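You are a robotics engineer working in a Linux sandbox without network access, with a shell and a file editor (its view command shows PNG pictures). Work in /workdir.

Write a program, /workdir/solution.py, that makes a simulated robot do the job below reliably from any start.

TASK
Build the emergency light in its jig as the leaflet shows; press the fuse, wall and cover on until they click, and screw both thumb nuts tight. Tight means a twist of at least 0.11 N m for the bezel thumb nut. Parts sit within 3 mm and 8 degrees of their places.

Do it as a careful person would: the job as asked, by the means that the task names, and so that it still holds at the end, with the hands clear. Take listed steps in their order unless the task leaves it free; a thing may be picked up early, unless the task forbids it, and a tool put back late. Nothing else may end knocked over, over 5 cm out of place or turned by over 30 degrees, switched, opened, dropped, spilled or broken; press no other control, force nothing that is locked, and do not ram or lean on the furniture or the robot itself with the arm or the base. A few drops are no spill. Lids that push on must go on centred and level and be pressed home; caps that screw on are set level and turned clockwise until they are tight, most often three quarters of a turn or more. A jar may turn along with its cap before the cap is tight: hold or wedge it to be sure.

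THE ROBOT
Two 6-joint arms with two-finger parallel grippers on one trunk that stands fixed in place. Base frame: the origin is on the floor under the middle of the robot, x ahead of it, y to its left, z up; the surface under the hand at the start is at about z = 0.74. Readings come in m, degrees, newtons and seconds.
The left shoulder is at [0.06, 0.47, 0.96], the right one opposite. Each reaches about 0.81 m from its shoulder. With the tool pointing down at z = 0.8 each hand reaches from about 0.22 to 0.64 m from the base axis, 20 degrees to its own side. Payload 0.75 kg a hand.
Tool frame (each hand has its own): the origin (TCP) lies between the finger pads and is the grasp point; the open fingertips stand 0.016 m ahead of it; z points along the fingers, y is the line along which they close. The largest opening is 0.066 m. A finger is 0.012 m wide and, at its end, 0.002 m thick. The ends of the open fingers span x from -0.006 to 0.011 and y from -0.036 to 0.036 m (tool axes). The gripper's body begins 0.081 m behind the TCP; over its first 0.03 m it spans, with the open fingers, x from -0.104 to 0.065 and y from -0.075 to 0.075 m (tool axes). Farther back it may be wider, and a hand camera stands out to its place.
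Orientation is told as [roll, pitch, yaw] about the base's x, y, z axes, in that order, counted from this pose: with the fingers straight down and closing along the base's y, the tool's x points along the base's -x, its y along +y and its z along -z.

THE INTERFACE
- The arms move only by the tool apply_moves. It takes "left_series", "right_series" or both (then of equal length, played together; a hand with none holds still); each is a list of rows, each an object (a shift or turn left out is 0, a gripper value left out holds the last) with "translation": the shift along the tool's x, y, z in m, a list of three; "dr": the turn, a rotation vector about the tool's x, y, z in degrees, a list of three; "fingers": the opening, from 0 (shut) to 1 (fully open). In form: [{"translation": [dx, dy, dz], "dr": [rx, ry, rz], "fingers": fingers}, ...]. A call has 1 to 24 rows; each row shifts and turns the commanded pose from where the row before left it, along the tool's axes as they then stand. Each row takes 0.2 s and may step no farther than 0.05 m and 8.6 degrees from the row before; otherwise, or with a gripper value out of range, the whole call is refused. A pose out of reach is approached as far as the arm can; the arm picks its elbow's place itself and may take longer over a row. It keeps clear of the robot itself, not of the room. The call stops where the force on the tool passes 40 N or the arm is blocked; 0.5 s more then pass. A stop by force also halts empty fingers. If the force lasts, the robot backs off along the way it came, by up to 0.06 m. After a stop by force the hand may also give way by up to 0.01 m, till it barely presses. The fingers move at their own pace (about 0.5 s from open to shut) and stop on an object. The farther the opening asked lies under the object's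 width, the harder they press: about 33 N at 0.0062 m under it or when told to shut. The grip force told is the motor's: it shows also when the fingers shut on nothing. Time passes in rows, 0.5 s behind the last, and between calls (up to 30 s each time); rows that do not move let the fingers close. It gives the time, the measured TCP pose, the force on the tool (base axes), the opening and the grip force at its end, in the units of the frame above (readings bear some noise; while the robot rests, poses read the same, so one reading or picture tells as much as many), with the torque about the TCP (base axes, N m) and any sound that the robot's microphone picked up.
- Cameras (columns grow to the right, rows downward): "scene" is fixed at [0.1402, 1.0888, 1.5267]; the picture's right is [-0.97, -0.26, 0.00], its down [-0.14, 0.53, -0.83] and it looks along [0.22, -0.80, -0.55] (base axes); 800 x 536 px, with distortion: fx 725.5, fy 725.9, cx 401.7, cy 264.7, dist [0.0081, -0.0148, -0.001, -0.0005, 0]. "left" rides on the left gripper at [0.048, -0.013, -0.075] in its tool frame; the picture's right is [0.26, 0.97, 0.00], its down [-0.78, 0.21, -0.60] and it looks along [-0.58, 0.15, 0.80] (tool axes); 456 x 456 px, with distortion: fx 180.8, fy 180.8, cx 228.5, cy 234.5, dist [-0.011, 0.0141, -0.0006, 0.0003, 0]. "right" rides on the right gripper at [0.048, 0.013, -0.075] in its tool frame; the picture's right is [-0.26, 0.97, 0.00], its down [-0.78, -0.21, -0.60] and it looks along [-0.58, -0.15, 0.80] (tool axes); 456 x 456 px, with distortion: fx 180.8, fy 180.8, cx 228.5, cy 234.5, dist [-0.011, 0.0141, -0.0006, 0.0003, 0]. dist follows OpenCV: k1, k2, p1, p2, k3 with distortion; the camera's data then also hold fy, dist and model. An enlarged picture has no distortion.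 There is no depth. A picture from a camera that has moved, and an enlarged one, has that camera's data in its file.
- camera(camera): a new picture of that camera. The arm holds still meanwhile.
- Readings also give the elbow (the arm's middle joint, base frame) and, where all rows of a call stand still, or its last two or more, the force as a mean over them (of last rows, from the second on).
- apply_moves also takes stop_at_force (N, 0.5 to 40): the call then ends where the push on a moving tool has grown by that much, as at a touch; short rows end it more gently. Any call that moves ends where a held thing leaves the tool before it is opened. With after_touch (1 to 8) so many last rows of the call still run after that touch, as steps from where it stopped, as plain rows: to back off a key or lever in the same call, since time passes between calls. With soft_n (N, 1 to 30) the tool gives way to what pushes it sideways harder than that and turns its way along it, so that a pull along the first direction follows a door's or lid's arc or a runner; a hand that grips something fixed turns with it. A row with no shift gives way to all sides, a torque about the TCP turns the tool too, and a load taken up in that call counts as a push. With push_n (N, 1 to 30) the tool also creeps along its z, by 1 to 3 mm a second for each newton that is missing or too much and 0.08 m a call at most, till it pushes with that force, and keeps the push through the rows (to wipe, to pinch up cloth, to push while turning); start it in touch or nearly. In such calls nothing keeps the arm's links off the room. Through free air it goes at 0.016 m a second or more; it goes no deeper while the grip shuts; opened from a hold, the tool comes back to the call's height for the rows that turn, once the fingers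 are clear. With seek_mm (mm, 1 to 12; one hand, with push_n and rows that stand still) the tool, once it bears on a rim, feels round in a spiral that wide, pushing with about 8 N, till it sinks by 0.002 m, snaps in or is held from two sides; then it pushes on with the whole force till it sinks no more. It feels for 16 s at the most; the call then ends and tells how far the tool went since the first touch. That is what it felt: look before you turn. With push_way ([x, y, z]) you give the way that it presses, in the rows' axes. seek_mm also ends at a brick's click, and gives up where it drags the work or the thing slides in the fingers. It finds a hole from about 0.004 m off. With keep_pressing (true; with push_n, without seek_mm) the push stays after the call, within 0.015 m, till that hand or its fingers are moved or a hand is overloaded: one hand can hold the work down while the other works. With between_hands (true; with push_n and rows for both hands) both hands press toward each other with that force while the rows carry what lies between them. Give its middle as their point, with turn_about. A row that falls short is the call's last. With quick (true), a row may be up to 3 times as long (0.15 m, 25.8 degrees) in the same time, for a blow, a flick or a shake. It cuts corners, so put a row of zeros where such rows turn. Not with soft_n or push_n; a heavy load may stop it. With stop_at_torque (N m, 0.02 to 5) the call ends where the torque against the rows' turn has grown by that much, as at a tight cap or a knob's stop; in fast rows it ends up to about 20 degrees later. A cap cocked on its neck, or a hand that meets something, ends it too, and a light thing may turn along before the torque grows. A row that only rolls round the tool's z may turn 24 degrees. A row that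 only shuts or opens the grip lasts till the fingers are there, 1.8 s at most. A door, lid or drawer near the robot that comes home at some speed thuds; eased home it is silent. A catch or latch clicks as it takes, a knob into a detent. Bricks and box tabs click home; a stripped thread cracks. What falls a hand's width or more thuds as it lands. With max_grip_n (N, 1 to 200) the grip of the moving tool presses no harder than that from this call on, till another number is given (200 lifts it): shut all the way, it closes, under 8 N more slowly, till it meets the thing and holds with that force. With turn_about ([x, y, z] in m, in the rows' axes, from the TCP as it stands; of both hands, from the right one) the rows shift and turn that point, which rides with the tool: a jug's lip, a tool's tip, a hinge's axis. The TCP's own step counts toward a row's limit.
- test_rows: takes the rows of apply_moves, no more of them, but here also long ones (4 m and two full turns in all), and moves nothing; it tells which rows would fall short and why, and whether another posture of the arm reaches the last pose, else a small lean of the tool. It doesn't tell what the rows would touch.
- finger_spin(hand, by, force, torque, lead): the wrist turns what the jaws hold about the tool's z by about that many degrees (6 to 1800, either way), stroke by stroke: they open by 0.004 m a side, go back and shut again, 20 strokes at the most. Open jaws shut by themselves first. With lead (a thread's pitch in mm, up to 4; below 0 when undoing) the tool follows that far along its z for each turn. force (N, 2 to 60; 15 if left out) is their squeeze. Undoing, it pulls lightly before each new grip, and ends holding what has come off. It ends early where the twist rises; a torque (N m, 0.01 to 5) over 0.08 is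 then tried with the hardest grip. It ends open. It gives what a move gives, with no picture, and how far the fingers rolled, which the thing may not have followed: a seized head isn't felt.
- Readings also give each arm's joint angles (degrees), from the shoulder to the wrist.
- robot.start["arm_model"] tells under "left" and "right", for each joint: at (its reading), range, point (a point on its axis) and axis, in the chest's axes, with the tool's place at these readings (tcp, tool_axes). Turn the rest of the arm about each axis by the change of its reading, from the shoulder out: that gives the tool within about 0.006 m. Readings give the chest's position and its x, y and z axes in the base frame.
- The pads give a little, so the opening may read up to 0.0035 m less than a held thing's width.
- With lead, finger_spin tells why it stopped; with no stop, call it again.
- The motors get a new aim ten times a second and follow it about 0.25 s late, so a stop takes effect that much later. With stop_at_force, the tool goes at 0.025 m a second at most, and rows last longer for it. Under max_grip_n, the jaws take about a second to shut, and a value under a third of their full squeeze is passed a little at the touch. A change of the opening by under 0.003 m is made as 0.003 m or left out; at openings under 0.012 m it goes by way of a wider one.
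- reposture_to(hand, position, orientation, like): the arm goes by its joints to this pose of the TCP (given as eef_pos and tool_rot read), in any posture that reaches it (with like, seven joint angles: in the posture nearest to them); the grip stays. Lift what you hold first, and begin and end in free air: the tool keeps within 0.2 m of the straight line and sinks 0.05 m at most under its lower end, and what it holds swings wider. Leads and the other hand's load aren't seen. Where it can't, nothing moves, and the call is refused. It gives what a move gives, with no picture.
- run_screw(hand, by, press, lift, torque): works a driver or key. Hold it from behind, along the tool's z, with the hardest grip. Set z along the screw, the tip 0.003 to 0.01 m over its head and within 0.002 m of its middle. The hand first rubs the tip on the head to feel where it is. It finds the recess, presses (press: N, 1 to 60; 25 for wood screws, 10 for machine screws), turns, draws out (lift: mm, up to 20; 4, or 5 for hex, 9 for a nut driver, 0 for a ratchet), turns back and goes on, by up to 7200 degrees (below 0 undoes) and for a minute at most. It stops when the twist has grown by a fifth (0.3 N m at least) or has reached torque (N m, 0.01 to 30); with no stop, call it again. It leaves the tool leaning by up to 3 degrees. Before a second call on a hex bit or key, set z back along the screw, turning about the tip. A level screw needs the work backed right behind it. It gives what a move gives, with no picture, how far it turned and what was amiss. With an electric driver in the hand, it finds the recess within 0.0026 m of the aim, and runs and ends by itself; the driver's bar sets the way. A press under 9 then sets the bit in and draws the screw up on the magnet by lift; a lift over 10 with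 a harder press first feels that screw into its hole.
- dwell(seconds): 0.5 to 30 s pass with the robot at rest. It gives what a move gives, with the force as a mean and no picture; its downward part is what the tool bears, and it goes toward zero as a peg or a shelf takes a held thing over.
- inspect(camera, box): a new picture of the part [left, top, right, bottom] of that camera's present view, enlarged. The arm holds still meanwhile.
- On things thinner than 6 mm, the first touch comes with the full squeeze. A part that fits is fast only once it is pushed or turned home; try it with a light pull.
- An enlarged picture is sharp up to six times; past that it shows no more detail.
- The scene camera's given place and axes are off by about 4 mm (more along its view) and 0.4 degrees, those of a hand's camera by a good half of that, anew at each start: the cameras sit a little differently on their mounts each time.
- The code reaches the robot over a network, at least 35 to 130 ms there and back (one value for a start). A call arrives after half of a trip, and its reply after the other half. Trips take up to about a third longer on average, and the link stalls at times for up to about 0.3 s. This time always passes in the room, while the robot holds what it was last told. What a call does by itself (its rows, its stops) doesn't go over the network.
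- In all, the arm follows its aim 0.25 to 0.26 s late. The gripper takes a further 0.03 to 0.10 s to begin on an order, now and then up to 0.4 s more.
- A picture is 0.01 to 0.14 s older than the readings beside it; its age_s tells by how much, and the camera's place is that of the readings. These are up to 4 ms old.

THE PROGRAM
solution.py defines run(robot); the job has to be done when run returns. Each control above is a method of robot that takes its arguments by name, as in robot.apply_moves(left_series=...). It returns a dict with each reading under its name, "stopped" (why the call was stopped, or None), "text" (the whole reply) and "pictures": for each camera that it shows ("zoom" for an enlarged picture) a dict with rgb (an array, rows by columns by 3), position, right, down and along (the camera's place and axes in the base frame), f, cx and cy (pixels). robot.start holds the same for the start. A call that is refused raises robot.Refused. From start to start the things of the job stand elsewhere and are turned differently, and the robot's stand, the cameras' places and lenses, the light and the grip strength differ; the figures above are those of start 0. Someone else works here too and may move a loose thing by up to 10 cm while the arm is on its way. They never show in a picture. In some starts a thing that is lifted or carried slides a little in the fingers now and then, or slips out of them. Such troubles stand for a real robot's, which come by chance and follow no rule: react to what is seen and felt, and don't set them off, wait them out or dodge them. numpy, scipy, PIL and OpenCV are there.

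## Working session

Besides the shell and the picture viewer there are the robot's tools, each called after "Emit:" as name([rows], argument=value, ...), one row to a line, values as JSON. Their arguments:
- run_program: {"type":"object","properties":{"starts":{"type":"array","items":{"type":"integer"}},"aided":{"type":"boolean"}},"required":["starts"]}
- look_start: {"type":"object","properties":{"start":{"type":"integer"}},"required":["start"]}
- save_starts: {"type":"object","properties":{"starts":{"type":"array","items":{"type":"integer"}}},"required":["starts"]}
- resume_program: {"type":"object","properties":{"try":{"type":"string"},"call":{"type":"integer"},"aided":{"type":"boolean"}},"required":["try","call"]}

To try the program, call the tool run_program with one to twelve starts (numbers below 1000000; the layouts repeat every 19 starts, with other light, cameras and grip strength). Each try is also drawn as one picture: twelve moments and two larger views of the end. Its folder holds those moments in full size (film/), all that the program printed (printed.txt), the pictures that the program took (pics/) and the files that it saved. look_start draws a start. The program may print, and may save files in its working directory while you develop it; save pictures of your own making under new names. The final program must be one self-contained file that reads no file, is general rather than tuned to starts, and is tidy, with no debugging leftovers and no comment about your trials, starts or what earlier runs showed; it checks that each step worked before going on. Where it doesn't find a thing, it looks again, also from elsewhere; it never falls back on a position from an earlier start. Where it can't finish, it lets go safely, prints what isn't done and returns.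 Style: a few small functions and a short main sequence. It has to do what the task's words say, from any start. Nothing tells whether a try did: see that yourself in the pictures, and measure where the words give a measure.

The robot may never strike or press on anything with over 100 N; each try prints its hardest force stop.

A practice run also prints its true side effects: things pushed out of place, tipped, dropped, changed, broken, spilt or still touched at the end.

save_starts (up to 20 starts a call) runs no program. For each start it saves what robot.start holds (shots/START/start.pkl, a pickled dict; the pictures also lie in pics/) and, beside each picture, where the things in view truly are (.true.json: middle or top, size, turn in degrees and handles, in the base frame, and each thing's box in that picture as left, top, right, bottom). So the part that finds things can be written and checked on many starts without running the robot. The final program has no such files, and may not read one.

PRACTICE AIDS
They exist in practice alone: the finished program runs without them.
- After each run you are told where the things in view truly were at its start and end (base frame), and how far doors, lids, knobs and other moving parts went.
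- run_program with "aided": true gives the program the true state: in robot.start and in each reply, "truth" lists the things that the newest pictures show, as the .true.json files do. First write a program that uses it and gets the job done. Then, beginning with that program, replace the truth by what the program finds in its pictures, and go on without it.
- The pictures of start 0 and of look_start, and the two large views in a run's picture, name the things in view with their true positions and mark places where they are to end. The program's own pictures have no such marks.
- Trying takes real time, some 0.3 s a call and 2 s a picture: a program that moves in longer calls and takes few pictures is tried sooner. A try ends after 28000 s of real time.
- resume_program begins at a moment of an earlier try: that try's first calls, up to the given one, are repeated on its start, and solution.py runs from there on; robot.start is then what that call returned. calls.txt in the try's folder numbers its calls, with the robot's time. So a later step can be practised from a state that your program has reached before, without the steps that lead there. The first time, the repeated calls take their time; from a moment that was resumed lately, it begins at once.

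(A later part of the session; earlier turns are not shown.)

```bash
cd /workdir; cat src/a_geom.py src/b_vision.py
```

```text
from collections import namedtuple
from functools import lru_cache
from itertools import islice

import cv2
import numpy as np
from scipy.spatial.transform import Rotation


# ---------------------------------------------------------------- poses (4 x 4, mm and degrees)

def pose(x=0., y=0., z=0., yaw=0., rot=None):
    T = np.eye(4)
    T[:3, :3] = Rotation.from_euler('z', yaw, degrees=True).as_matrix() if rot is None else rot
    T[:3, 3] = x, y, z
    return T


def twist(v):
    """The pose of a shift v[:3] and a rotation vector v[3:]."""
    return pose(*v[:3], rot=Rotation.from_rotvec(v[3:], degrees=True).as_matrix())


def untwist(T):
    return np.r_[T[:3, 3], Rotation.from_matrix(T[:3, :3]).as_rotvec(degrees=True)]


def moved(T, points):
    return np.asarray(points, float) @ T[:3, :3].T + T[:3, 3]


def raised(T, height):
    return pose(z=height) @ T


def gap_between(A, B):
    """The shift of B from A and its turn, both in the base's axes."""
    return np.r_[B[:3, 3] - A[:3, 3], untwist(B @ inv(A))[3:]]


def carried(cov, X):
    """The covariance of a twist of the frame X, told for the frame that X is given in."""
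    R = X[:3, :3]
    A = np.block([[R, np.radians(np.cross(X[:3, 3], R.T).T)], [0 * R, R]])
    return A @ cov @ A.T


def yaw_of(T):
    return np.degrees(np.arctan2(T[1, 0], T[0, 0]))


def wrap(angle):
    return (angle + 180) % 360 - 180


def unit(v):
    return v / (np.linalg.norm(v, axis=-1, keepdims=True) + 1e-12)


inv, norm = np.linalg.inv, np.linalg.norm


# ---------------------------------------------------------------- shapes

def rect(w, d, r=0., r_right=None):
    """A counter-clockwise outline with rounded corners."""
    if not r and not r_right:
        return np.array([[w, d], [-w, d], [-w, -d], [w, -d]]) / 2
    r_right = r if r_right is None else r_right
    points = []
    for k, (sx, sy, q) in enumerate([(1, 1, r_right), (-1, 1, r), (-1, -1, r), (1, -1, r_right)]):
        a = np.radians(90 * k + np.linspace(0, 90, 10 if q else 1))
        points.append(np.c_[sx * (w / 2 - q) + q * np.cos(a), sy * (d / 2 - q) + q * np.sin(a)])
    return np.vstack(points)


def disc(d, n=36):
    a = np.arange(n) * 2 * np.pi / n
    return np.c_[np.cos(a), np.sin(a)] * d / 2


class Shape:
    """Triangles that hide things, and edges with the normals of the faces on both sides."""

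    def __init__(self, tris, edges, normals):
        self.tris, self.edges, self.normals = tris, edges, normals

    def __add__(self, other):
        return Shape(*(np.concatenate(p) for p in zip(vars(self).values(), vars(other).values())))

    def at(self, T):
        return Shape(moved(T, self.tris), moved(T, self.edges), self.normals @ T[:3, :3].T)

    def hiding_only(self):
        return Shape(self.tris, self.edges[:0], self.normals[:0])

    def corners(self):
        return np.unique(np.r_[self.tris.reshape(-1, 3), self.edges[:, 0]].round(1), axis=0)


NOTHING = Shape(np.zeros((0, 3, 3)), np.zeros((0, 2, 3)), np.zeros((0, 2, 3)))


def loft(rings, x=0., y=0.):
    """The surface through (outline, height) rings; an outline of None closes it."""
    full = next(o for o, _ in rings if o is not None)
    V = np.array([np.c_[(0 * full + full.mean(0) if o is None else o) + (x, y), z + np.zeros(len(full))]
                  for o, z in rings])
    W = np.roll(V, -1, 1)
    N = unit(np.cross(W[1:] - V[:-1], V[1:] - W[:-1]))
    padded = np.pad(N, ((1, 1), (0, 0), (0, 0)))
    tris = np.r_[np.stack([V[:-1], W[:-1], W[1:]], 2), np.stack([V[:-1], W[1:], V[1:]], 2)]
    edges = np.r_[np.stack([V, W], 2), np.stack([W[:-1], W[1:]], 2)]
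    normals = np.r_[np.stack([padded[:-1], padded[1:]], 2), np.stack([N, np.roll(N, -1, 1)], 2)]
    return Shape(tris.reshape(-1, 3, 3), edges.reshape(-1, 2, 3), normals.reshape(-1, 2, 3))


def block(outline, z0, z1, x=0., y=0.):
    return loft([(None, z0), (outline, z0), (outline, z1), (None, z1)], x, y)


def tube(outer, inner, z0, z1, x=0., y=0.):
    return loft([(outer, z0), (outer, z1), (inner, z1), (inner, z0)], x, y)


def lathe(profile, x=0., y=0.):
    return loft([(disc(d) if d else None, z) for d, z in profile], x, y)


# ---------------------------------------------------------------- fitting shapes to pictures

class View:
    """An enlarged picture, the pose of its camera, and the fingers that stand in its way (camera axes)."""

    def __init__(self, picture, camera, fingers=NOTHING):
        self.rgb, self.camera, self.fingers = picture['rgb'], camera, fingers
        self.f, self.centre = picture['f'], np.array([picture['cx'], picture['cy']])
        self.size = np.array(self.rgb.shape[1::-1])
        self.tone = cv2.GaussianBlur(np.log(self.rgb.astype(np.float32) + 25), (0, 0), max(0.8, self.f / 800))

    def pixels(self, P):
        return P[..., :2] / np.maximum(P[..., 2:], 1) * self.f + self.centre


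def grain(tone, mask=None):
    """For each pixel, a vector of up to unit length at twice the angle of the edge there."""
    gx, gy = cv2.Sobel(tone, -1, 1, 0), cv2.Sobel(tone, -1, 0, 1)
    power = (gx * gx + gy * gy).sum(2)
    power += 8 * np.median(power if mask is None else power[mask]) + 1e-6
    return np.dstack([(gx * gx - gy * gy).sum(2) / power, (2 * gx * gy).sum(2) / power])


def doubled(normal):
    return np.stack([normal[..., 0] ** 2 - normal[..., 1] ** 2, 2 * normal[..., 0] * normal[..., 1]], -1).astype(np.float32)


def hidden(P, tris):
    """Which points (camera axes) lie behind the triangles."""
    a, b, c = tris.transpose(1, 0, 2)
    volume = np.einsum('ij,ij->i', a, np.cross(b, c))
    front = volume < -1e-6
    dual = np.stack([np.cross(b, c), np.cross(c, a), np.cross(a, b)])[:, front] / volume[front, None]
    u, v, w = dual.astype(np.float32) @ P.T.astype(np.float32)
    return ((u >= 0) & (v >= 0) & (w >= 0) & (u + v + w > 1 + 0.5 / norm(P, axis=1))).any(0)


def edge_points(view, shape, T, others=NOTHING, most=700):
    """Points on the edges that the camera sees of the shape at T (camera axes), with their directions."""
    seen = shape.at(T)
    facing = np.einsum('ijk,ik->ij', seen.normals, seen.edges.mean(1)) < 0
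    sharp = np.einsum('ij,ij->i', seen.normals[:, 0], seen.normals[:, 1]) < 0.9
    keep = (facing[:, 0] != facing[:, 1]) | (sharp & facing.any(1))
    keep = np.flatnonzero(keep & (seen.edges[..., 2].min(1) > 5))
    length = norm(np.diff(view.pixels(seen.edges[keep]), axis=1)[:, 0], axis=1)
    ends = np.cumsum(length)
    marks = np.arange(2, length.sum(), max(4, length.sum() / 6000))
    k = np.searchsorted(ends, marks)
    edges = shape.edges[keep[k]]
    way = edges[:, 1] - edges[:, 0]
    P = edges[:, 1] - way * ((ends[k] - marks) / length[k])[:, None]
    uv = view.pixels(moved(T, P))
    k = np.flatnonzero(((uv > 4) & (uv < view.size - 5)).all(1))
    k = k[::1 + len(k) // (3 * most)]
    k = k[~hidden(moved(T, P[k]), np.r_[seen.tris, others.tris, view.fingers.tris])]
    return P[k], unit(way[k])


def project_edges(view, T, P, way):
    uv = view.pixels(moved(T, P))
    along = unit(view.pixels(moved(T, P + 0.1 * way)) - uv)
    return uv, np.c_[-along[:, 1], along[:, 0]]


def edge_candidates(view, uv, normal, reach):
    """Offsets along each normal at which the picture has an edge, and how clear that edge is (0 to 1)."""
    steps = np.arange(-reach - 2, reach + 3.)
    across = uv[:, None] + normal[:, None] * steps[:, None]
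    along = np.c_[normal[:, 1], -normal[:, 0]][:, None]
    profile = sum(cv2.remap(view.tone, (across + s * along).astype(np.float32), None, cv2.INTER_LINEAR,
                            borderMode=cv2.BORDER_REPLICATE) for s in (-3, -1.5, 0, 1.5, 3)) / 5
    slope = norm(profile[:, 2:] - profile[:, :-2], axis=2)
    before, here, after = slope[:, :-2], slope[:, 1:-1], slope[:, 2:]
    peak = (here > before) & (here >= after)
    offset = steps[2:-2] + peak * 0.5 * (before - after) / np.minimum(before - 2 * here + after, -1e-9)
    floor = np.maximum(3 * np.percentile(slope, 25), 0.15 * slope.max(1, keepdims=True))
    return offset, peak * here ** 3 / (here ** 3 + floor ** 3 + 1e-12)


def edge_jacobian(view, T, P, normal):
    """How far each edge point moves along its normal with a twist of the shape about its origin."""
    Q = moved(T, P)
    g = np.c_[normal, -(normal * Q[:, :2]).sum(1) / Q[:, 2]] * view.f / Q[:, 2:] @ T[:3, :3]
    return np.c_[g, np.radians(np.cross(P, g))]


def spread(shift, turn):
    """The covariance of a twist, from the deviations along and about the three axes."""
    return np.diag(np.r_[np.broadcast_to(shift, 3), np.broadcast_to(turn, 3)] ** 2.)


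def likely_twists(view, T, P, way, cov, blur, count):
    """The twists, drawn from cov, that bring the most edge points onto edges of the picture."""
    field = cv2.GaussianBlur(grain(view.tone), (0, 0), blur)
    P, way = P[::1 + len(P) // 120], way[::1 + len(P) // 120]
    wanted, rng = doubled(project_edges(view, T, P, way)[1]), np.random.default_rng(0)
    root = np.linalg.cholesky(cov)

    def score(x):
        Q = P @ Rotation.from_rotvec(x[:, 3:], degrees=True).as_matrix().transpose(0, 2, 1) + x[:, None, :3]
        found = cv2.remap(field, view.pixels(moved(T, Q)).astype(np.float32), None, cv2.INTER_LINEAR)
        return (found * wanted).sum(2).mean(1)

    draws = np.r_[np.zeros((1, 6)), rng.normal(0, 1.1, (2500, 6))]
    marks, best = score(draws @ root.T) * np.exp(-(draws ** 2).sum(1) / 100), []
    for _ in range(count):
        top = draws[marks.argmax()]
        marks[norm((draws - top) @ root.T @ edge_jacobian(view, T, P, project_edges(view, T, P, way)[1]).T, axis=1)
              < 2 * blur * np.sqrt(len(P))] = -1
        for step in (0.4, 0.2):
            near = np.r_[[top], top + rng.normal(0, step, (200, 6))]
            top = near[score(near @ root.T).argmax()]
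        best.append(root @ top)
    return best


def settle_edges(view, T, P, way, cov, x, widths):
    """Draws the edge points onto the picture's edges. Gives the twist, its weight and the share of edges met."""
    prior = inv(cov)
    for width in widths:
        here = T @ twist(x)
        uv, normal = project_edges(view, here, P, way)
        offset, clear = edge_candidates(view, uv, normal, int(3 * width + 2))
        J, step = edge_jacobian(view, here, P, normal), np.zeros(6)
        for _ in range(5):
            miss = offset - (J @ step)[:, None]
            met = clear * np.exp(-(miss / width) ** 2 / 2)
            w = met / (met.sum(1, keepdims=True) + 0.2) / (width ** 2 * max(5, len(P) / 60))
            weight = (J.T * w.sum(1)) @ J
            step += np.linalg.solve(weight + prior, J.T @ (w * miss).sum(1) - prior @ (x + step))
        x = untwist(twist(x) @ twist(step))
    return x, weight, met.max(1).mean()


Fit = namedtuple('Fit', 'pose weight match points')


def fit(view, shape, T, cov, others=NOTHING, tries=3):
    """The pose of a shape that is thought to be at T, give or take cov."""
    to_camera = inv(view.camera)
    seen, others = to_camera @ T, others.at(to_camera)
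    P, way = edge_points(view, shape, seen, others)
    if len(P) < 25:
        return Fit(T, np.zeros((6, 6)), 0., 0)
    J = edge_jacobian(view, seen, P, project_edges(view, seen, P, way)[1])
    doubt = np.sqrt(((J @ cov) * J).sum(1).mean())
    finest = max(0.9, 0.3 * view.f / moved(seen, P)[:, 2].mean())
    blur = max(doubt / 7, finest)
    guesses = likely_twists(view, seen, P, way, cov, blur, tries) if doubt > 2 * finest else [np.zeros(6)]
    trials = [settle_edges(view, seen, P, way, cov, x, np.geomspace(1.5 * blur, finest, 4)) for x in guesses]
    x = max(trials, key=lambda t: t[2] - t[0] @ np.linalg.solve(cov, t[0]) / 300)[0]
    P, way = edge_points(view, shape, seen @ twist(x), others)
    if len(P) < 25:
        return Fit(T, np.zeros((6, 6)), 0., 0)
    x, weight, match = settle_edges(view, seen, P, way, cov, x, [1.5 * finest, finest, finest])
    return Fit(T @ twist(x), weight, match, len(P))


# ---------------------------------------------------------------- searching the bench

TABLE = 740.
BENCH = np.array([[220., -600.], [820., 500.]])


class Survey:
    """The edges in some views, laid out as seen from above."""

    def __init__(self, views, area=BENCH):
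        self.views, self.area, self.sheets = views, area, [self.flatten(view) for view in views]

    @staticmethod
    def flatten(view, cell=0.6):
        eye = view.camera[:3, 3]
        rays = np.c_[(rect(*view.size) + view.size / 2 - view.centre) / view.f, np.ones(4)] @ view.camera[:3, :3].T
        corners = eye[:2] + rays[:, :2] * (eye[2] - TABLE) / np.maximum(-rays[:, 2:], 0.7)
        low = corners.min(0)
        size = tuple(((corners.max(0) - low) / cell).astype(int))
        K = np.array([[view.f, 0, view.centre[0]], [0, view.f, view.centre[1]], [0, 0, 1]])
        warp = K @ (inv(view.camera) @ pose(*low, TABLE))[:3, [0, 1, 3]] * [cell, cell, 1]
        free = np.zeros(view.rgb.shape[:2], np.uint8)
        free[3:-3, 3:-3] = 1
        for tri in view.fingers.tris[view.fingers.tris[..., 2].min(1) > 2]:
            cv2.fillConvexPoly(free, view.pixels(tri).astype(np.int32), 0)
        tone, free = (cv2.warpPerspective(a, warp, size, flags=cv2.WARP_INVERSE_MAP | cv2.INTER_LINEAR)
                      for a in (view.tone, cv2.erode(free, np.ones((7, 7)))))
        return np.dstack([grain(tone, free > 0), np.ones_like(free)]) * free[..., None], low, cell, eye

    def erase(self, corners):
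        """Takes the edges of a thing out, so that no other is seen in them."""
        for sheet, low, fine, eye in self.sheets:
            P = corners[corners[:, 2] < eye[2] - 60]
            shadow = eye[:2] + (P[:, :2] - eye[:2]) * (eye[2] - TABLE) / (eye[2] - P[:, 2:])
            hull = cv2.convexHull(((shadow - low) / fine).astype(np.int32))
            cv2.fillConvexPoly(sheet, hull, (0, 0, 0))
            cv2.polylines(sheet, [hull], True, (0, 0, 0), int(7 / fine))

    def layer(self, z, cell):
        """The mean edge directions at height z, and how many views show each place; rows run along y."""
        total = 0
        for sheet, low, fine, eye in self.sheets:
            gain = (eye[2] - TABLE) / (eye[2] - z)
            warp = np.c_[np.eye(2) * gain, eye[:2] + (self.area[0] - eye[:2]) * gain - low] / fine
            total = total + cv2.warpAffine(sheet, warp, tuple(np.ptp(self.area, axis=0).astype(int)),
                                           flags=cv2.WARP_INVERSE_MAP | cv2.INTER_LINEAR)
        mean = cv2.GaussianBlur(total[..., :2] / np.maximum(total[..., 2:], 1), (0, 0), 0.6 * cell)
        return np.ascontiguousarray(mean[::cell, ::cell]), total[::cell, ::cell, 2]

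    def room(self):
        """For each square millimetre, how far the nearest edge or unseen place is."""
        edges, shown = self.layer(TABLE + 4, 1)
        bare = (norm(cv2.GaussianBlur(edges, (0, 0), 1.5), axis=2) < 0.2) & (shown > 0.5)
        return cv2.distanceTransform(np.pad(bare[1:-1, 1:-1], 1).astype(np.uint8), cv2.DIST_L2, 3)

    def search(self, shape, yaws, count, fine=False):
        """The poses at which the shape's level edges are met best on all its sides; yaws is the range to try."""
        above = View({'rgb': np.zeros((456, 456, 3)), 'f': 380, 'cx': 228, 'cy': 228}, pose(0, 0, 400, rot=DOWN))
        P, way = edge_points(above, shape, inv(above.camera))
        level = np.flatnonzero((abs(way[:, 2]) < 0.1) & (P[:, 2] < 100))
        radius = norm(P[level, :2], axis=1).max()
        cell = 3 if radius > 60 and not fine else 2 if radius > 30 else 1
        level = level[np.linspace(0, len(level) - 1, 200 if fine else 70).astype(int)]
        heights = 2 + 2 * np.round(P[level, 2] / 2)
        pad = int(radius / cell) + 2
        layers = {z: np.pad(self.layer(TABLE + z, cell)[0], ((pad, pad), (pad, pad), (0, 0))) for z in set(heights)}
        rows, columns = np.array(layers[heights[0]].shape[:2]) - 2 * pad
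        P, way, lengthwise = P[level], way[level], abs(way[level, 0]) > abs(way[level, 1])
        _, sides, counts = np.unique(2 * lengthwise + (np.where(lengthwise, P[:, 1], P[:, 0]) > 0), False, True, True)
        best, turn = np.full((rows, columns), -1, np.float32), np.zeros((rows, columns))
        for yaw in np.arange(*yaws, np.clip(np.degrees(1.5 * cell / radius), 1.5, 15)):
            spots = np.round(moved(pose(yaw=yaw), P)[:, :2] / cell).astype(int) + pad
            met = np.zeros((len(counts), rows, columns, 2), np.float32)
            for (i, j), z, side, wanted in zip(spots, heights, sides, -doubled(moved(pose(yaw=yaw), way))):
                met[side] += cv2.multiply(layers[z][j:j + rows, i:i + columns], (*(wanted / counts[side]).tolist(), 0, 0))
            met = met[..., 0] + met[..., 1]
            score = 0.7 * met.min(0) + 0.3 * met.mean(0)
            turn[score > best] = yaw
            best = np.maximum(best, score)
        found = []
        for _ in range(count):
            j, i = np.unravel_index(best.argmax(), best.shape)
            found.append((best[j, i], pose(*(self.area[0] + (i * cell, j * cell)), TABLE + 2, turn[j, i])))
            cv2.circle(best, (int(i), int(j)), max(pad // 2, 12 // cell), -1, -1)
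        return found
```

```bash
cd /workdir; cat src/c_parts.py src/d_chain.py
```

```text
# ---------------------------------------------------------------- the parts (origin in the middle of the foot)

FACING_FRONT = twist([0, 0, 0, 90, 0, 0])


def body(grown=0.):
    return rect(138 + 2 * grown, 77 + 2 * grown, 30 + grown, 19.8 + grown)


def pocket(w, d, z0, z1, x=0., y=0., wall=2., lead=1.):
    """A socket with a lead-in; round where d is None."""
    ring = (lambda g: disc(w + 2 * g)) if d is None else (lambda g: rect(w + 2 * g, d + 2 * g))
    return loft([(ring(wall), z0), (ring(wall), z1), (ring(lead), z1), (ring(0), z1 - lead), (ring(0), z0)], x, y)


def nest(w, d, h):
    return tube(disc(w + 2.4), disc(w), 0, h) if d is None else tube(rect(w + 2.4, d + 2.4), rect(w, d), 0, h)


def both_ends(make, x):
    return make(-x) + make(x)


def jig_shape():
    rim = loft([(body(5.8), 12), (body(5.8), 17.3), (body(1.8), 17.3), (body(0.4), 15.9), (body(0.4), 12)])
    return block(rect(174, 110.6, 7.5), 1.7, 12) + rim + block(rect(70, 8.7), 12, 12.1, 0, -50.7)


def chassis_shape():
    lip = loft([(body(-3.9), 6), (body(-3.9), 9.3), (body(-5.1), 10.5), (body(-5.4), 10.5), (body(-5.4), 6)])
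    tower = tube(rect(40.4, 36, 17.99, 0), rect(34, 29.6, 14.79, 0), 6, 30, -28.15)
    return (block(body(), 0, 6) + lip + tower
            + pocket(14.7, 8.7, 6, 16.1, -22.9, 25.5) + pocket(14.7, 8.7, 6, 16.1, -22.9, -25.5)
            + pocket(28.6, 28.6, 6, 15.1, 11.05, 14.05) + pocket(34.7, 6.6, 6, 14, 12.05, -18.95)
            + pocket(16.65, None, 6, 15.1, 48.1, 14.05) + pocket(13.6, 11.6, 6, 15, 50.1, -14.95))


def wall_shape():
    def path(g):
        o, w, d = body(g), 69 + g, 38.5 + g
        notch = np.array([-14.01, -14, 14, 14.01])
        return np.vstack([o[:30], np.c_[28 + notch, [-d] * 4], o[30:], np.c_[[w] * 4, notch]])
    top = np.full(48, 55.5)
    top[[31, 32, 45, 46]] = 21.7
    return loft([(path(0), 0), (path(0), top), (path(-3.4), top), (path(-3.4), 0)])


def cover_shape():
    post = [(11.5, 6), (11.5, 66.6), (4.8, 66.6), (4.8, 82), (2.8, 83), (0, 83)]
    rim = loft([(rect(90, 50.2), 6), (rect(90, 50.2), 19.6), (rect(86.6, 46.6), 19.6), (rect(84.7, 44.7), 18.6),
                (rect(84.7, 44.7), 15.8), (None, 15.8)])
    return block(body(-3.9), 0, 4) + block(body(), 4, 6) + rim + both_ends(lambda x: lathe(post, x), 56)


def contact_shape():
    hook = block(rect(8, 2), 14, 26, 0, -14).hiding_only()
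    return block(rect(13.7, 7.8), 0, 38) + block(rect(8, 9), 25.6, 26, 0, -8.5) + hook


def relay_shape():
    pins = [(-8, 0, 0.8, 6.3), (0, 0, 0.8, 6.3), (8.5, 0, 6.3, 0.8), (0, 8.4, 6.3, 0.8), (0, -8.4, 6.3, 0.8)]
    return sum((block(rect(w, d), 25, 37, x, y).hiding_only() for x, y, w, d in pins), block(rect(27.9, 27.2), 0, 24.8))


def board_shape():
    can = [(5.6, 0.3), (5.6, 6.2), (0, 6.2)]
    return (block(rect(34, 5.9), 0, 8) + block(rect(34, 1.6), 8, 26, 0, 0.5) + block(rect(10.5, 5.5), 12.2, 22.3, -8.4, -3)
            + (lathe(can, 4, 20.9) + lathe(can, 11.5, 20.9)).at(FACING_FRONT))


def panel_shape(z, face, back):
    insert = lathe([(face, 3.7), (face, 5.9), (0, 5.9)], 0, z) + lathe([(0, -12.1), (back, -12.1), (back, -3.7)], 0, z)
    return (block(rect(27.4, 3.1), 0, 34) + block(rect(33.9, 1.6), 0, 29, 0, 2.9) + block(rect(33.9, 1.6), 0, 29, 0, -2.9)
            + insert.at(FACING_FRONT))


def sink_shape():
    return block(rect(84, 44), 0, 16) + both_ends(lambda x: pocket(24.7, None, 16, 20, x, wall=1.05), 20.5)


def lens_shape():
    """Clear: it hides nothing, and its bosses show through."""
    solid = block(rect(84, 43.7), 5, 13.4) + both_ends(lambda x: lathe([(32, 0), (0, 0)], x), 20.5)
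    return Shape(solid.tris[:0], solid.edges, solid.normals)


def bezel_shape():
    def ear(x):
        return block(rect(19, 19.8), 8.2, 11.8, np.sign(x) * 55.5) + lathe([(6.2, 11.81), (0, 11.81)], x)
    return loft([(rect(91.8, 51.8), 0), (rect(91.8, 51.8), 12), (rect(76, 36), 12), (rect(76, 36), 8)]) + both_ends(ear, 56)


def leaflet_shape():
    return loft([(None, 0)] + [(rect(420, 1), z) for z in range(0, 298, 9)]).at(pose(z=8) @ twist([0, 0, 0, -32, 0, 0]))


# A hold is (x, y, z of the fingertips, turn of the closing line from the part's y, width between the fingers).
Kind = namedtuple('Kind', 'shape period holds')
ROUND = 15
KINDS = {
    'jig': Kind(jig_shape(), 360, []),
    'leaflet': Kind(leaflet_shape(), 360, []),
    'chassis': Kind(chassis_shape(), 360, [(-17, 0, 18.5, 0, 36), (-28.15, 0, 17.5, 90, 40.4)]),
    'contact': Kind(contact_shape(), 360, [(0, 0, 27, 90, 13.7), (0, 0, 28.5, 0, 7.8)]),
    'board': Kind(board_shape(), 360, [(-7, -2.2, 14, 0, 7.1)]),
    'relay': Kind(relay_shape(), 360, [(0, 0, 12, 0, 27.2), (0, 0, 12, 90, 27.9)]),
    'fuse': Kind(block(rect(12.8, 10.7), 0, 22.3) + block(rect(12.8, 10.7), 22.3, 23.8), 180,
                 [(0, 0, 13, 0, 10.7), (0, 0, 13, 90, 12.8)]),
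    'capacitor': Kind(lathe([(0, 0), (16, 0), (16, 25.2), (14.4, 26), (12.1, 26), (12.1, 26.05), (0, 26.05)]), ROUND,
                      [(0, 0, 13, 0, 16)]),
    'wall': Kind(wall_shape(), 360, [(0, -36.8, 38, 0, 3.4), (0, 36.8, 38, 0, 3.4)]),
    'switch': Kind(panel_shape(17.4, 22.7, 18.1), 360, [(0, 0, 29.5, 0, 3.1)]),
    'socket': Kind(panel_shape(15.2, 14.1, 9.3), 360, [(0, 0, 24.5, 0, 7.4)]),
    'cover': Kind(cover_shape(), 360, [(x, 0, 8, 0, 50.2) for x in (0, -18, 18)]),
    'sink': Kind(sink_shape(), 180, [(x, 0, 6, 0, 44) for x in (0, -12, 12)]),
    'led': Kind(lathe([(0, 0), (24, 0), (24, 14), (23, 14.5), (15.7, 14.5), (15.7, 16), (0, 16)]), ROUND,
                [(0, 0, 6, 0, 24)]),
    'cup': Kind(lathe([(35.2, 0), (37.1, 13.7), (39.1, 24), (35.5, 24), (30.6, 14), (29.7, 0)]), ROUND,
                [(0, 0, 10, 0, 38)]),
    'lens': Kind(lens_shape(), 180, [(x, 0, 5, 0, 43.7) for x in (0, -12, 12)]),
    'bezel': Kind(bezel_shape(), 180, [(x, 0, 2.5, 0, 51.8) for x in (0, -12, 12)]),
    'nut': Kind(lathe([(0, 0), (8.9, 0), (8.9, 8.1), (17.8, 8.1), (17.8, 18.9), (15.6, 20), (5.6, 20), (5.6, 8)]), ROUND,
                [(0, 0, 8, 0, 17.8)]),
}

# The tray of small parts: the place of each, and the nest that keeps it upright.
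KIT = {
    'black contact': (-84.4, -66, nest(16.4, 10.4, 8)), 'relay': (-27, -66, NOTHING),
    'capacitor': (30.3, -66, nest(18.4, None, 5)), 'fuse': (82.4, -66, nest(15.4, 13.4, 5)),
    'red contact': (-84.4, 0.3, nest(16.4, 10.4, 8)), 'board': (-26.6, -0.3, nest(36.4, 7.2, 7)),
    'right nut': (34.3, 0, NOTHING), 'left nut': (84.4, 0, NOTHING),
    'switch': (-63.5, 72, nest(36.4, 9.6, 5)), 'socket': (8, 72, nest(36.4, 9.6, 5)),
}
KINDS['nests'] = Kind(sum((shape.at(pose(x, y)) for x, y, shape in KIT.values()), NOTHING), 360, [])

# The leaflet's steps: the part, what it goes on, its seat there, the depth that it slides in, and the height
# from which it has to come straight down.
Step = namedtuple('Step', 'part base seat entry drop')
STEPS = [
    Step('chassis', 'jig', pose(0, 0, 12), 5.3, 5),
    Step('black contact', 'chassis', pose(-22.9, -25.5, 6, 180), 10.1, 24),
    Step('red contact', 'chassis', pose(-22.9, 25.5, 6), 10.1, 24),
    Step('board', 'chassis', pose(12.05, -18.95, 6), 8, 24),
    Step('relay', 'chassis', pose(11.05, 14.05, 6), 9.1, 24),
    Step('fuse', 'chassis', pose(50.1, -14.95, 6), 9, 10),
    Step('capacitor', 'chassis', pose(48.1, 14.05, 6), 9.1, 10),
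    Step('wall', 'chassis', pose(0, 0, 6), 4.5, 38),
    Step('socket', 'wall', pose(67.3, 0, 21.7, 90), 33.8, 34),
    Step('switch', 'wall', pose(28, -36.8, 21.7), 33.8, 34),
    Step('cover', 'wall', pose(0, 0, 51.5), 4, 5),
    Step('sink', 'cover', pose(0, 0, 15.8), 3.8, 10),
    Step('left led', 'sink', pose(-20.5, 0, 16), 4, 10),
    Step('right led', 'sink', pose(20.5, 0, 16), 4, 16),
    Step('left cup', 'sink', pose(-20.5, 0, 16), 14.5, 16),
    Step('right cup', 'sink', pose(20.5, 0, 16), 14.5, 24),
    Step('lens', 'cover', pose(0, 0, 50.8), 5, 30),
    Step('bezel', 'cover', pose(0, 0, 58.4), 16.4, 17),
    Step('left nut', 'cover', pose(-56, 0, 70.2), 12.8, 13),
    Step('right nut', 'cover', pose(56, 0, 70.2), 12.8, 13),
]


# ---------------------------------------------------------------- the arms

DOWN = np.diag([-1., 1., -1.])
WRIST, REACH = 199.7, 594.


def tool(x, y, z, yaw=0., lean=0.):
    """A tool pose; a positive lean tips the fingers away from the hand's camera."""
    return pose(x, y, z, rot=Rotation.from_euler('yz', [-lean, yaw], degrees=True).as_matrix() @ DOWN)


class Chain:
    """An arm's kinematics, from its model."""

    def __init__(self, model, chest):
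        used = [k for k, axis in enumerate(model['axis']) if any(axis)]
        self.used, self.at = used, np.array(model['at'])[used]
        self.axes, self.points = unit(np.array(model['axis'])[used]), (np.array(model['point'])[used] + chest) * 1000
        self.limits = np.array(model['range'])[used]
        axes = Rotation.from_matrix(np.transpose(model['tool_axes'])).as_matrix()
        self.tcp = pose(*(np.add(model['tcp'], chest) * 1000), rot=axes)
        self.shoulder = self.points[1]

    def forward(self, q):
        """The tool's pose, and its twist (tool axes) for a degree of each joint."""
        T, axes, points = np.eye(4), [], []
        for R, axis, point in zip(Rotation.from_rotvec(self.axes * (q - self.at)[:, None], degrees=True).as_matrix(),
                                  self.axes, self.points):
            axes.append(T[:3, :3] @ axis)
            points.append(moved(T, point))
            T = T @ pose(*(point - R @ point), rot=R)
        T = T @ self.tcp
        return T, np.c_[np.radians(np.cross(axes, T[:3, 3] - points)) @ T[:3, :3], axes @ T[:3, :3]].T

    def inverse(self, goal, q):
        for _ in range(30):
            T, J = self.forward(q)
            step = np.linalg.solve(J.T @ J + 1e-4 * np.eye(6), J.T @ untwist(inv(T) @ goal))
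            q = q + step * min(1, 20 / (abs(step).max() + 1e-9))
            if abs(step).max() < 1e-3:
                break
        return q

    def bearing(self, point):
        return np.degrees(np.arctan2(point[1] - self.shoulder[1], point[0] - self.shoulder[0]))

    def posture(self, T):
        """The joint angles for a tool pose, with the elbow up and the forearm not rolled over."""
        bearing, side = self.bearing(moved(T, [0, 0, -WRIST])), self.axes[0, 2]
        return self.inverse(T, np.array([side * bearing, 30, 80, 0, 70, side * wrap(bearing - yaw_of(T @ pose(rot=DOWN)))]))

    def stretch(self, T):
        return norm(moved(T, [0, 0, -WRIST]) - self.shoulder)

    def within_reach(self, T):
        """The pose, drawn toward the shoulder as far as it has to be."""
        wrist = moved(T, [0, 0, -WRIST]) - self.shoulder
        beyond = norm(wrist[:2]) - np.sqrt(max(REACH ** 2 - wrist[2] ** 2, 0))
        return pose(*(-max(beyond, 0) * unit(wrist[:2]))) @ T


PINCH = pose(3.3, 0, 16)


def finger_shape(gap):
    """Both fingers (tool axes); only the edges that run to the tips are fitted."""
    def finger(side):
        def ring(x0, x1, inner, outer):
            y0, y1 = sorted([side * (gap / 2 + inner), side * (gap / 2 + outer)])
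            return np.array([[x1, y1], [x0, y1], [x0, y0], [x1, y0]])
        waist = ring(-19.4, 17.7, 4.9, 24)
        end = loft([(waist, -34), (ring(-1.8, 8.4, 0.1, 0.2), np.array([16, 15.2, 15.2, 16]))])
        long = end.edges[..., 2].max(1) > 0
        root = loft([(None, -85), (ring(-20, 24, 7, 32), -85), (ring(-26, 27, 7, 30), -61), (ring(-24, 30, 6, 29), -52),
                     (ring(-22, 28, 5.5, 28), -43), (waist, -34)])
        return Shape(end.tris, end.edges[long], end.normals[long]) + root.hiding_only()
    return finger(1) + finger(-1)


@lru_cache(64)
def hand_points(gap):
    """Points on the outside of the fingers, and on the underside of the gripper's body and camera (tool axes)."""
    fingers = [(x, side * (gap / 2 + y * max(2.5, min(0.48 * up, 28))), 16 - up)
               for up in (0, 2, 4, 7, 10, 14, 18, 23, 28, 34, 41, 50, 60, 72) for side in (-1, 1) for y in (0.2, 0.6, 1)
               for x in np.linspace(-2.3 - 0.35 * up, 8.9 + 0.25 * up, 5)]
    back = [(x, y, -81) for x in np.linspace(-104, 65, 18) for y in np.linspace(-75, 75, 16)]
    back += [(x, y, -70) for x in (33, 48, 63) for y in (-28, -14, 0, 14, 28)]
    return np.array(fingers), np.array(back, float)


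def calibrate(arms):
    """Sets each arm's reading errors and camera mount, and the places of the things, so that all sightings agree."""
    things = list(dict.fromkeys(thing for arm in arms for _, thing, _ in arm.sightings))

    def unpack(x):
        places = x[12 * len(arms):].reshape(-1, 3)
        return (zip(arms, x[:12 * len(arms)].reshape(-1, 12)),
                {thing: pose(a, b, thing.level, yaw) for thing, (a, b, yaw) in zip(things, places)})

    def errors(x):
        (owns, places), out = unpack(x), []
        for arm, own in owns:
            mount = arm.told_mount @ twist(own[6:])
            out += [inv(arm.chain.forward(q + own[:6])[0] @ mount @ seen.pose) @ places[thing]
                    for q, thing, seen in arm.sightings]
            out += [inv(mount @ seen.pose) for seen in arm.finger_fits]
        out = np.array(out)
        return np.c_[out[:, :3, 3], Rotation.from_matrix(out[:, :3, :3]).as_rotvec(degrees=True)]

    x = np.r_[np.ravel([np.r_[arm.offsets, untwist(inv(arm.told_mount) @ arm.mount)] for arm in arms]),
              np.ravel([(*thing.pose[:2, 3], yaw_of(thing.pose)) for thing in things])]
    prior = np.r_[np.tile([2, 1, 1, 4, 2, 4, 2, 2, 4, 0.3, 0.3, 0.3], len(arms)) ** -2., np.zeros(3 * len(things))]
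    weights = np.array([inv(inv(seen.weight + 1e-3 * np.eye(6)) + spread(0.25, 0.1))
                        for arm in arms for seen in [s for _, _, s in arm.sightings] + arm.finger_fits])
    for sweep in range(8):
        e = errors(x)
        if sweep < 2:
            J = np.stack([(errors(x + 1e-3 * d) - e) / 1e-3 for d in np.eye(len(x))], 2)
        misfit = np.einsum('ki,kij,kj->k', e, weights, e) * (sweep > 1)
        w = weights / (1 + misfit / max(15, 2 * np.median(misfit)))[:, None, None]
        x -= np.linalg.solve(np.diag(prior) + np.einsum('kia,kij,kjb->ab', J, w, J),
                             prior * x + np.einsum('kia,kij,kj->a', J, w, e))
    owns, places = unpack(x)
    for arm, own in owns:
        arm.offsets, arm.mount = own[:6], arm.told_mount @ twist(own[6:])
    for thing in things:
        thing.pose = places[thing]
    log('calibrate', [arm.offsets for arm in arms], misfit.round().astype(int))  #DEV
```

```bash
cd /workdir; cat src/e_arm.py src/f_bench.py
```

```text
class Mishap(Exception):
    """Something did not go as planned."""


def camera_pose(picture):
    axes = Rotation.from_matrix(np.c_[picture['right'], picture['down'], picture['along']]).as_matrix()
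    return pose(*np.multiply(picture['position'], 1000), rot=axes)


def eased(count):
    pace = np.r_[0.5, np.ones(max(count - 3, 0)), 0.5, 0.15]
    return np.cumsum(pace) / pace.sum()


JERK = np.array([0.04, 0.08, 0.3, 0.2, 0.18, 0.2])
SOME_JOINTS = list(np.ndindex(*[2] * 6))[1:]


class Arm:
    """One arm: where its hand truly is, and moves that allow for the friction in its joints."""

    def __init__(self, robot, side):
        self.robot, self.side, self.lens = robot, side, robot.start['pictures'][side]
        self.chain = Chain(robot.start['arm_model'][side], robot.start['chest position'])
        self.offsets, self.sightings, self.finger_fits, self.held = np.zeros(6), [], [], None
        self.note(robot.start)
        self.mount = self.told_mount = inv(self.chain.forward(self.q)[0]) @ camera_pose(self.lens)
        self.lose_aim()

    def note(self, reply):
        turn = Rotation.from_euler('xyz', reply[self.side + '_tool_rot'], degrees=True).as_matrix() @ DOWN
        read = pose(*np.multiply(reply[self.side + '_eef_pos'], 1000), rot=turn)
        self.q = self.chain.inverse(read, np.array(reply[self.side + '_joint angles'])[self.chain.used])
        self.gap, self.reply = 1000 * reply[self.side + '_finger_gap'], reply

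    @property
    def tcp(self):
        return self.chain.forward(self.q + self.offsets)[0]

    def lose_aim(self):
        """After a stop or a push, the commanded pose is known only roughly."""
        self.aim, self.slack, self.adrift = self.q.copy(), np.zeros(6), True

    def regain_aim(self):
        """Commands the present pose outright; for free air."""
        if self.adrift:
            T = self.chain.forward(self.q)[0]
            turn = Rotation.from_matrix(T[:3, :3] @ DOWN).as_euler('xyz', degrees=True)
            self.aim, self.slack, self.adrift = self.q.copy(), np.zeros(6), False
            self.note(self.robot.reposture_to(hand=self.side, position=(T[:3, 3] / 1000).tolist(), orientation=turn.tolist(),
                                              like=list(self.reply[self.side + '_joint angles'])))

    def play(self):
        """How far each joint's aim runs ahead before the joint follows; the shoulder's grows with its load."""
        reach = norm((moved(self.tcp, [0, 0, -WRIST / 2]) - self.chain.shoulder)[:2])
        return np.array([0.09, 0.13 + reach / 820, 0.2, 0.18, 0.18, 0.2])

    def send(self, rows, **options):
        self.note(self.robot.apply_moves(**{self.side + '_series': rows}, **options))
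        if self.reply['stopped'] or 'out of reach' in self.reply['text'] or 'push_n' in options:
            log('reply', self.reply['text'][:900])  #DEV
            self.lose_aim()
        return self.reply

    def follow(self, path, opening=None):
        """Runs through the given true joint angles, one to a row."""
        play, sag, last, aims = self.play(), self.aim - self.q - self.slack, self.q, [self.aim]
        for q in np.array(path) - self.offsets:
            moving = abs(q - last) > 0.02
            self.slack, last = np.where(moving, play * np.sign(q - last), self.slack), np.where(moving, q, last)
            aim = last + sag + self.slack
            step = untwist(inv(self.chain.forward(aims[-1])[0]) @ self.chain.forward(aim)[0])
            aims += list(np.linspace(aims[-1], aim, 2 + int(max(norm(step[:3]) / 48, norm(step[3:]) / 8.3)))[1:])
        poses, self.aim = [self.chain.forward(q)[0] for q in aims], aims[-1]
        steps = [untwist(inv(A) @ B) for A, B in zip(poses, poses[1:])]
        rows = [{'translation': (v[:3] / 1000).tolist(), 'dr': v[3:].tolist()} for v in steps]
        if opening is not None:
            rows[0]['fingers'] = min(opening / 66, 1.)
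        for first in range(0, len(rows), 24):
            reply = self.send(rows[first:first + 24])
            if reply['stopped'] or 'out of reach' in reply['text']:
                raise Mishap(f"the {self.side} arm stopped: {reply['stopped'] or 'out of reach'}")

    def line(self, goal, pace=22., opening=None):
        """Moves the tool straight, by pace millimetres a row."""
        start, path = self.tcp, [self.q + self.offsets]
        way = gap_between(start, goal)
        for t in eased(2 + int(np.ceil(max(norm(way[:3]) / pace, norm(way[3:]) / 5)))):
            T = pose(*(start[:3, 3] + t * way[:3]), rot=twist(t * way)[:3, :3] @ start[:3, :3])
            path.append(self.chain.inverse(self.chain.within_reach(T), path[-1]))
        self.follow(path[1:], opening)

    def swing(self, goal, opening=None):
        """Moves each joint evenly to its angle for the goal."""
        ends = np.array([self.q + self.offsets, self.chain.posture(goal)])
        poses = [self.chain.forward(q)[0] for q in np.linspace(*ends, 11)]
        steps = np.array([gap_between(A, B) for A, B in zip(poses, poses[1:])])
        rows = 10 * max(norm(steps[:, :3], axis=1).max() / 45, norm(steps[:, 3:], axis=1).max() / 7.8)
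        legs = 1 + int(rows / 21)
        stops = np.linspace(*ends, legs + 1)
        for a, b in zip(stops, stops[1:]):
            self.follow([a + t * (b - a) for t in eased(3 + int(rows / legs))], opening)

    def motions(self, tip):
        """The pose of the point tip (tool axes), and its shift and turn (base axes) for a degree of each joint."""
        T, J = self.chain.forward(self.q + self.offsets)
        return T @ pose(*tip), np.r_[T[:3, :3] @ (J[:3] + np.radians(np.cross(J[3:].T, tip)).T), T[:3, :3] @ J[3:]]

    def settle(self, goal, tip, within=0.5, tries=4, size=30., skew=False):
        """Brings the point tip (tool axes) to its place. Joints slip by jerks, so as few as will do are moved."""
        for k in range(tries + 1):
            here, J = self.motions(tip)
            W = np.diag([1, 1, 0.2] + [np.radians(size)] * 3)
            if skew:
                W[:2, 2] = -J[:2, 1] / J[2, 1]
            miss, J = W @ gap_between(here, goal @ pose(*tip)), W @ J
            log('   settle', miss, gap_between(here, goal @ pose(*tip))[2:])  #DEV
            if k == tries or (norm(miss[:2]) < within and norm(miss[2:]) < 1.5 * within):
                return k
            steps = [np.linalg.lstsq(J * used, miss, rcond=None)[0] for used in SOME_JOINTS]
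            step = min(steps, key=lambda step: norm(np.r_[J @ step - miss, norm(J, axis=0) * JERK * (abs(step) > 1e-6)]))
            self.follow([self.q + self.offsets + step * t for t in (0.8, 1)])

    def grip(self, opening, **options):
        return self.send([{'fingers': min(opening / 66, 1.)}], **options)

    def zoom(self, box):
        picture = self.robot.inspect(camera=self.side, box=[int(v) for v in box])['pictures']['zoom']
        self.q = self.chain.inverse(camera_pose(picture) @ inv(self.told_mount), self.q)
        return View(picture, self.tcp @ self.mount, finger_shape(self.gap).at(inv(self.mount)))

    def look(self, points, margin=8.):
        """An enlarged view of the points and the margin around them."""
        P = moved(inv(self.tcp @ self.mount), points)
        depth = np.maximum(P[:, 2:], 30)
        uv = P[:, :2] / depth * self.lens['f'] + (self.lens['cx'], self.lens['cy'])
        low, high = (uv - margin * self.lens['f'] / depth).min(0), (uv + margin * self.lens['f'] / depth).max(0)
        size = np.clip((high - low).max(), 76, 260)
        corner = np.clip((low + high - size) / 2, 0, 455 - size)
        return self.zoom(np.r_[corner, corner + size])

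    def viewpoint(self, point, distance, turn=0., lean=0.):
        """A tool pose from which the camera has the point in the clear part of its view."""
        bearing = self.chain.bearing(point)
        for tip in range(0, 70, 2):
            R = pose(yaw=bearing) @ twist([0, 0, 0, 0, -tip, 0]) @ tool(0, 0, 0, turn, lean)
            T = pose(*(point - moved(R, self.told_mount[:3, 3] + (0, 0, distance)))) @ R
            if self.chain.stretch(T) < REACH - 20:
                break
        return T


# ---------------------------------------------------------------- what stands where

TRAY = TABLE + 4
LOOK_NOISE = spread(0.4, 0.15)
MARGINS = (8, 4, 2, 1)


class Thing:
    """A part or fixture: its pose with the doubt in it and, while it is held, its pose in the tool's axes."""

    def __init__(self, name):
        self.name, self.kind = name, KINDS[name.split()[-1]]
        self.shape, self.corners = self.kind.shape, self.kind.shape.corners()
        self.pose = self.cov = self.in_hand = self.level = None
        self.built = name == 'jig'

    def lies_at(self, T, level=None, doubt=1.5):
        """Notes that it stands upright near T, on the given level or on an unknown one."""
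        self.pose, self.level = pose(*T[:2, 3], level or T[2, 3], yaw_of(T)), level
        self.cov = spread([doubt, doubt, 0.3 if level else 2], [0.2, 0.2, doubt * 50 / max(20, self.corners[:, 0].max())])

    def points(self):
        return moved(self.pose, self.corners)

    def observe(self, view, others, doubt=LOOK_NOISE, needed=0.4):
        """Corrects the pose by a view; tells how well the shape was met."""
        seen = fit(view, self.shape, self.pose, self.cov + doubt, others)
        record(self.name, view, self.shape, self.pose, seen, others)  #DEV
        if seen.match >= needed:
            self.pose, self.cov = seen.pose, inv(inv(self.cov + doubt) + seen.weight)
        return seen.match


class Relief:
    """The height of some things over the bench, grown by each of the margins."""

    def __init__(self, things):
        top = np.full(np.ptp(BENCH, axis=0).astype(int)[::-1], TABLE - 3, np.float32)
        faces = [face for thing in things for face in
                 (moved(thing.pose, thing.shape.tris) if len(thing.shape.tris) else [thing.points()])]
        for face in sorted(faces, key=lambda face: face[:, 2].max()):
            outline = cv2.convexHull((4 * (face[:, :2] - BENCH[0])).astype(np.int32))
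            cv2.fillConvexPoly(top, outline, float(face[:, 2].max()), cv2.LINE_8, 2)
        self.grown = {m: cv2.dilate(top, cv2.getStructuringElement(cv2.MORPH_ELLIPSE, (2 * m + 1,) * 2)) for m in MARGINS}

    def headroom(self, points, margin):
        """How far the points could sink before one comes down on something within the margin."""
        top = self.grown[margin]
        i, j = np.clip((points[:, :2] - BENCH[0]).round().astype(int), 0, np.array(top.shape[::-1]) - 1).T
        return (points[:, 2] - top[j, i]).min()

    def margin(self, points):
        return next((m for m in MARGINS if self.headroom(points, m) > m / 2), 0)


class Bench:
    """Both arms, and all that they have found."""

    def __init__(self, robot):
        self.arms = [Arm(robot, 'left'), Arm(robot, 'right')]
        self.things = {name: Thing(name) for name in ['jig', 'leaflet', 'nests'] + [step.part for step in STEPS]}
        self.jig_place = None

    def known(self, *but):
        return [thing for thing in self.things.values() if thing.pose is not None and thing not in but]

    def around(self, *things):
        """The shapes that may hide the given things."""
        near = [t for t in self.known(*things) if norm((t.pose - things[0].pose)[:2, 3]) < 170 and t.name != 'leaflet']
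        return sum((t.shape.at(t.pose).hiding_only() for t in near), NOTHING)

    def travel(self, arm, goal, opening=None):
        """Takes the hand up, across and down to the goal, clear of all things, after the other hand has made way."""
        for other in self.arms:
            if other is not arm and norm((other.tcp - parking(other))[:3, 3]) > 60:
                self.cross(other, parking(other))
        self.cross(arm, goal, opening)

    def cross(self, arm, goal, opening=None):
        relief, start = Relief(self.known(arm.held)), arm.tcp
        points = np.vstack(hand_points(max(arm.gap, opening or 0)))
        if arm.held:
            points = np.r_[points, moved(arm.held.in_hand, arm.held.corners)]
        floor = TABLE + (30 if len(self.known()) > 3 else 130)
        for height in np.arange(min(start[2, 3], goal[2, 3]), 1200, 15):
            ends = [arm.chain.within_reach(raised(T, max(height - T[2, 3], 0))) for T in (start, goal)]
            path = np.linspace(arm.chain.inverse(ends[0], arm.q + arm.offsets), arm.chain.posture(ends[1]), 25)
            swept = np.vstack([moved(arm.chain.forward(q)[0], points) for q in path])
            if relief.headroom(swept, 8) > 22 and swept[:, 2].min() > floor:
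                break
        if ends[0][2, 3] > start[2, 3] + 2:
            arm.line(ends[0], 30)
        arm.regain_aim()
        arm.swing(ends[1], opening)
        if ends[1][2, 3] > goal[2, 3] + 2:
            arm.line(goal, 30)

    def view_of(self, arm, point, distance, turn=0., lean=0.):
        self.travel(arm, arm.viewpoint(np.array(point, float), distance, turn, lean), 66)

    def survey(self, arm, spots):
        """Views of the bench around the spots, each with the joint angles that it was taken at."""
        views = []
        for x, y in spots:
            self.view_of(arm, (x, y, TRAY), 290, -0.8 * arm.chain.bearing((x, y)))
            for box in ([48, 10, 238, 200], [218, 10, 408, 200]):
                views.append((arm.zoom(box), arm, arm.q))
        return views


def parking(arm):
    return tool(300, np.sign(arm.chain.shoulder[1]) * 420, 980)


# ---------------------------------------------------------------- finding things

def best_views(views, T, count=2):
    """The views that have the pose T nearest to their middle."""
    def offside(view):
        return abs(view.pixels(moved(inv(view.camera) @ T, [0, 0, 10])) - view.size / 2).max()
    return sorted((view for view in views if offside(view) < 225), key=offside)[:count]


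def locate(bench, survey, thing, yaws=None, needed=0.42):
    """Finds a thing in the survey, and takes its edges out of it."""
    def trial(score, T):
        thing.lies_at(T, doubt=2.5)
        matches = [thing.observe(view, bench.around(thing), spread(1, 0.3)) for view in best_views(survey.views, T)]
        return max(matches, default=0), score, thing.pose, thing.cov

    found = survey.search(thing.shape, yaws or (0, 1 if thing.kind.period == ROUND else thing.kind.period), 3)
    trials = [trial(score, T) for score, T in found]
    log('locate', thing.name, [(round(float(m), 2), round(float(s), 2), *T[:3, 3].round().tolist()) for m, s, T, _ in trials])  #DEV
    match, _, thing.pose, thing.cov = max(trials, key=lambda t: t[0] + t[1])
    if match < needed:
        thing.pose = None
    else:
        survey.erase(thing.points())
    return thing.pose is not None


def sight(arm, q, view, thing, doubt, others=NOTHING):
    """Fits a thing in a view and keeps that for the calibration."""
    seen = fit(view, thing.shape, thing.pose, doubt, others)
    record('sight ' + thing.name, view, thing.shape, thing.pose, seen, others)  #DEV
    if seen.match > 0.42 and seen.points > 60:
        arm.sightings.append((q, thing, seen._replace(pose=inv(view.camera) @ seen.pose)))


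def find_jig(bench, arm, spots):
    """The jig's pose as the arm sees it before its readings are corrected."""
    jig = bench.things['jig']
    for x, y in spots:
        bench.view_of(arm, (x, y, TRAY), 330)
        view = arm.zoom([88, 0, 368, 280])
        fits = [fit(view, jig.shape, T @ pose(yaw=turn), spread([5, 5, 12], 4))
                for _, T in Survey([view]).search(jig.shape, (0, 180), 2) for turn in (0, 180)]
        log('jig', [round(float(f.match), 2) for f in fits])  #DEV
        seen = max(fits, key=lambda f: f.match)
        if seen.match > 0.52:
            arm.sightings.append((arm.q, jig, seen._replace(pose=inv(view.camera) @ seen.pose)))
            return seen.pose
    raise Mishap('the jig is not to be seen')


def learn_arms(bench):
    """Finds the jig, and from several views of it and of the fingers the errors in each arm's readings."""
    jig = bench.things['jig']
    spots = [(x, y) for y in (-30, -170, 110) for x in (490, 390, 590)]
    for count, arm in enumerate(bench.arms, 1):
        jig.lies_at(find_jig(bench, arm, spots), TABLE)
        for opening in (16, 66):
            arm.grip(opening)
            view = arm.zoom([128, 130, 328, 330])
            view.camera, view.fingers = np.eye(4), NOTHING
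            arm.finger_fits.append(fit(view, finger_shape(arm.gap), inv(arm.told_mount), spread(2.5, 0.3)))
        for distance, turn, lean in [(260, 0, 0), (300, 0, -10), (220, -70, 0), (170, 0, 30), (200, 70, 0), (200, 130, 0)]:
            calibrate(bench.arms[:count])
            bench.view_of(arm, jig.pose[:3, 3] + (0, 0, 12), distance, turn, lean)
            view = arm.look(jig.points(), 20)
            sight(arm, arm.q, view, jig, spread(4, 1.5))
        calibrate(bench.arms[:count])
        spots.insert(0, jig.pose[:2, 3])


def find_kit(bench, survey):
    """Finds the tray of small parts by the pattern that they stand in."""
    things = {name: bench.things[name] for name in KIT}
    pattern = sum((things[name].shape.at(pose(x, y)) for name, (x, y, _) in KIT.items()), NOTHING)
    T = survey.search(pattern, (0, 360), 1)[0][1]
    fits = [fit(view, pattern, T, spread([3, 3, 2], [0.4, 0.4, 1.5])) for view in best_views(survey.views, T, 3)]
    seen = max(fits, key=lambda f: f.match * min(f.points, 500))
    log('kit', [(round(float(f.match), 2), f.points) for f in fits], seen.pose[:3, 3], yaw_of(seen.pose))  #DEV
    if seen.match > 0.3:
        bench.things['nests'].lies_at(seen.pose, TRAY)
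        for name, (x, y, _) in KIT.items():
            things[name].lies_at(bench.things['nests'].pose @ pose(x, y), TRAY)
            survey.erase(things[name].points())


def find_leaflet(bench, views):
    """Finds the leaflet, which stands behind the jig, by its lower edge."""
    leaflet, jig = bench.things['leaflet'], bench.things['jig'].pose
    behind = Survey(views, jig[:2, 3] + np.array([[-100, -450], [400, 450]]))
    found = behind.search(leaflet.shape, (yaw_of(jig) - 21, yaw_of(jig) + 21), 12)
    log('leaflet', [(round(float(s), 2), *(inv(jig) @ T)[:2, 3].round().tolist(), round(yaw_of(T))) for s, T in found])  #DEV
    leaflet.lies_at(next((T for _, T in found if 130 < (inv(jig) @ T)[1, 3] < 280), jig @ pose(0, 150)), TABLE)


def take_stock(bench):
    """Looks the bench over for all the parts."""
    shots = []
    for arm, (inner, outer) in zip(bench.arms[::-1], [(-130, -360), (100, 310)]):
        shots += bench.survey(arm, [(620, inner), (470, inner), (320, inner), (320, outer), (470, outer), (620, outer)])
    checkpoint('shots', bench, shots)  #DEV
    sort_out(bench, shots)


def sort_out(bench, shots):
    things, views = bench.things, [view for view, _, _ in shots]
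    survey = Survey(views)
    survey.erase(things['jig'].points())
    for name in ('chassis', 'wall', 'cover'):
        locate(bench, survey, things[name])
    find_kit(bench, survey)
    for thing in bench.known(things['jig'], things['nests']):
        thing.level = TRAY
        for view, arm, q in shots:
            if best_views([view], thing.pose):
                sight(arm, q, view, thing, spread(2, [0.3, 0.3, 1]), bench.around(thing))
    calibrate(bench.arms)
    bench.jig_place = things['jig'].pose
    for view, arm, q in shots:
        view.camera = arm.chain.forward(q + arm.offsets)[0] @ arm.mount
    find_leaflet(bench, views)
    survey = Survey(views)
    for thing in bench.known():
        thing.lies_at(thing.pose, thing.level)
        survey.erase(thing.points())
    for name in ('sink', 'bezel', 'left cup', 'right cup', 'left led', 'right led', 'lens'):
        locate(bench, survey, things[name])
```

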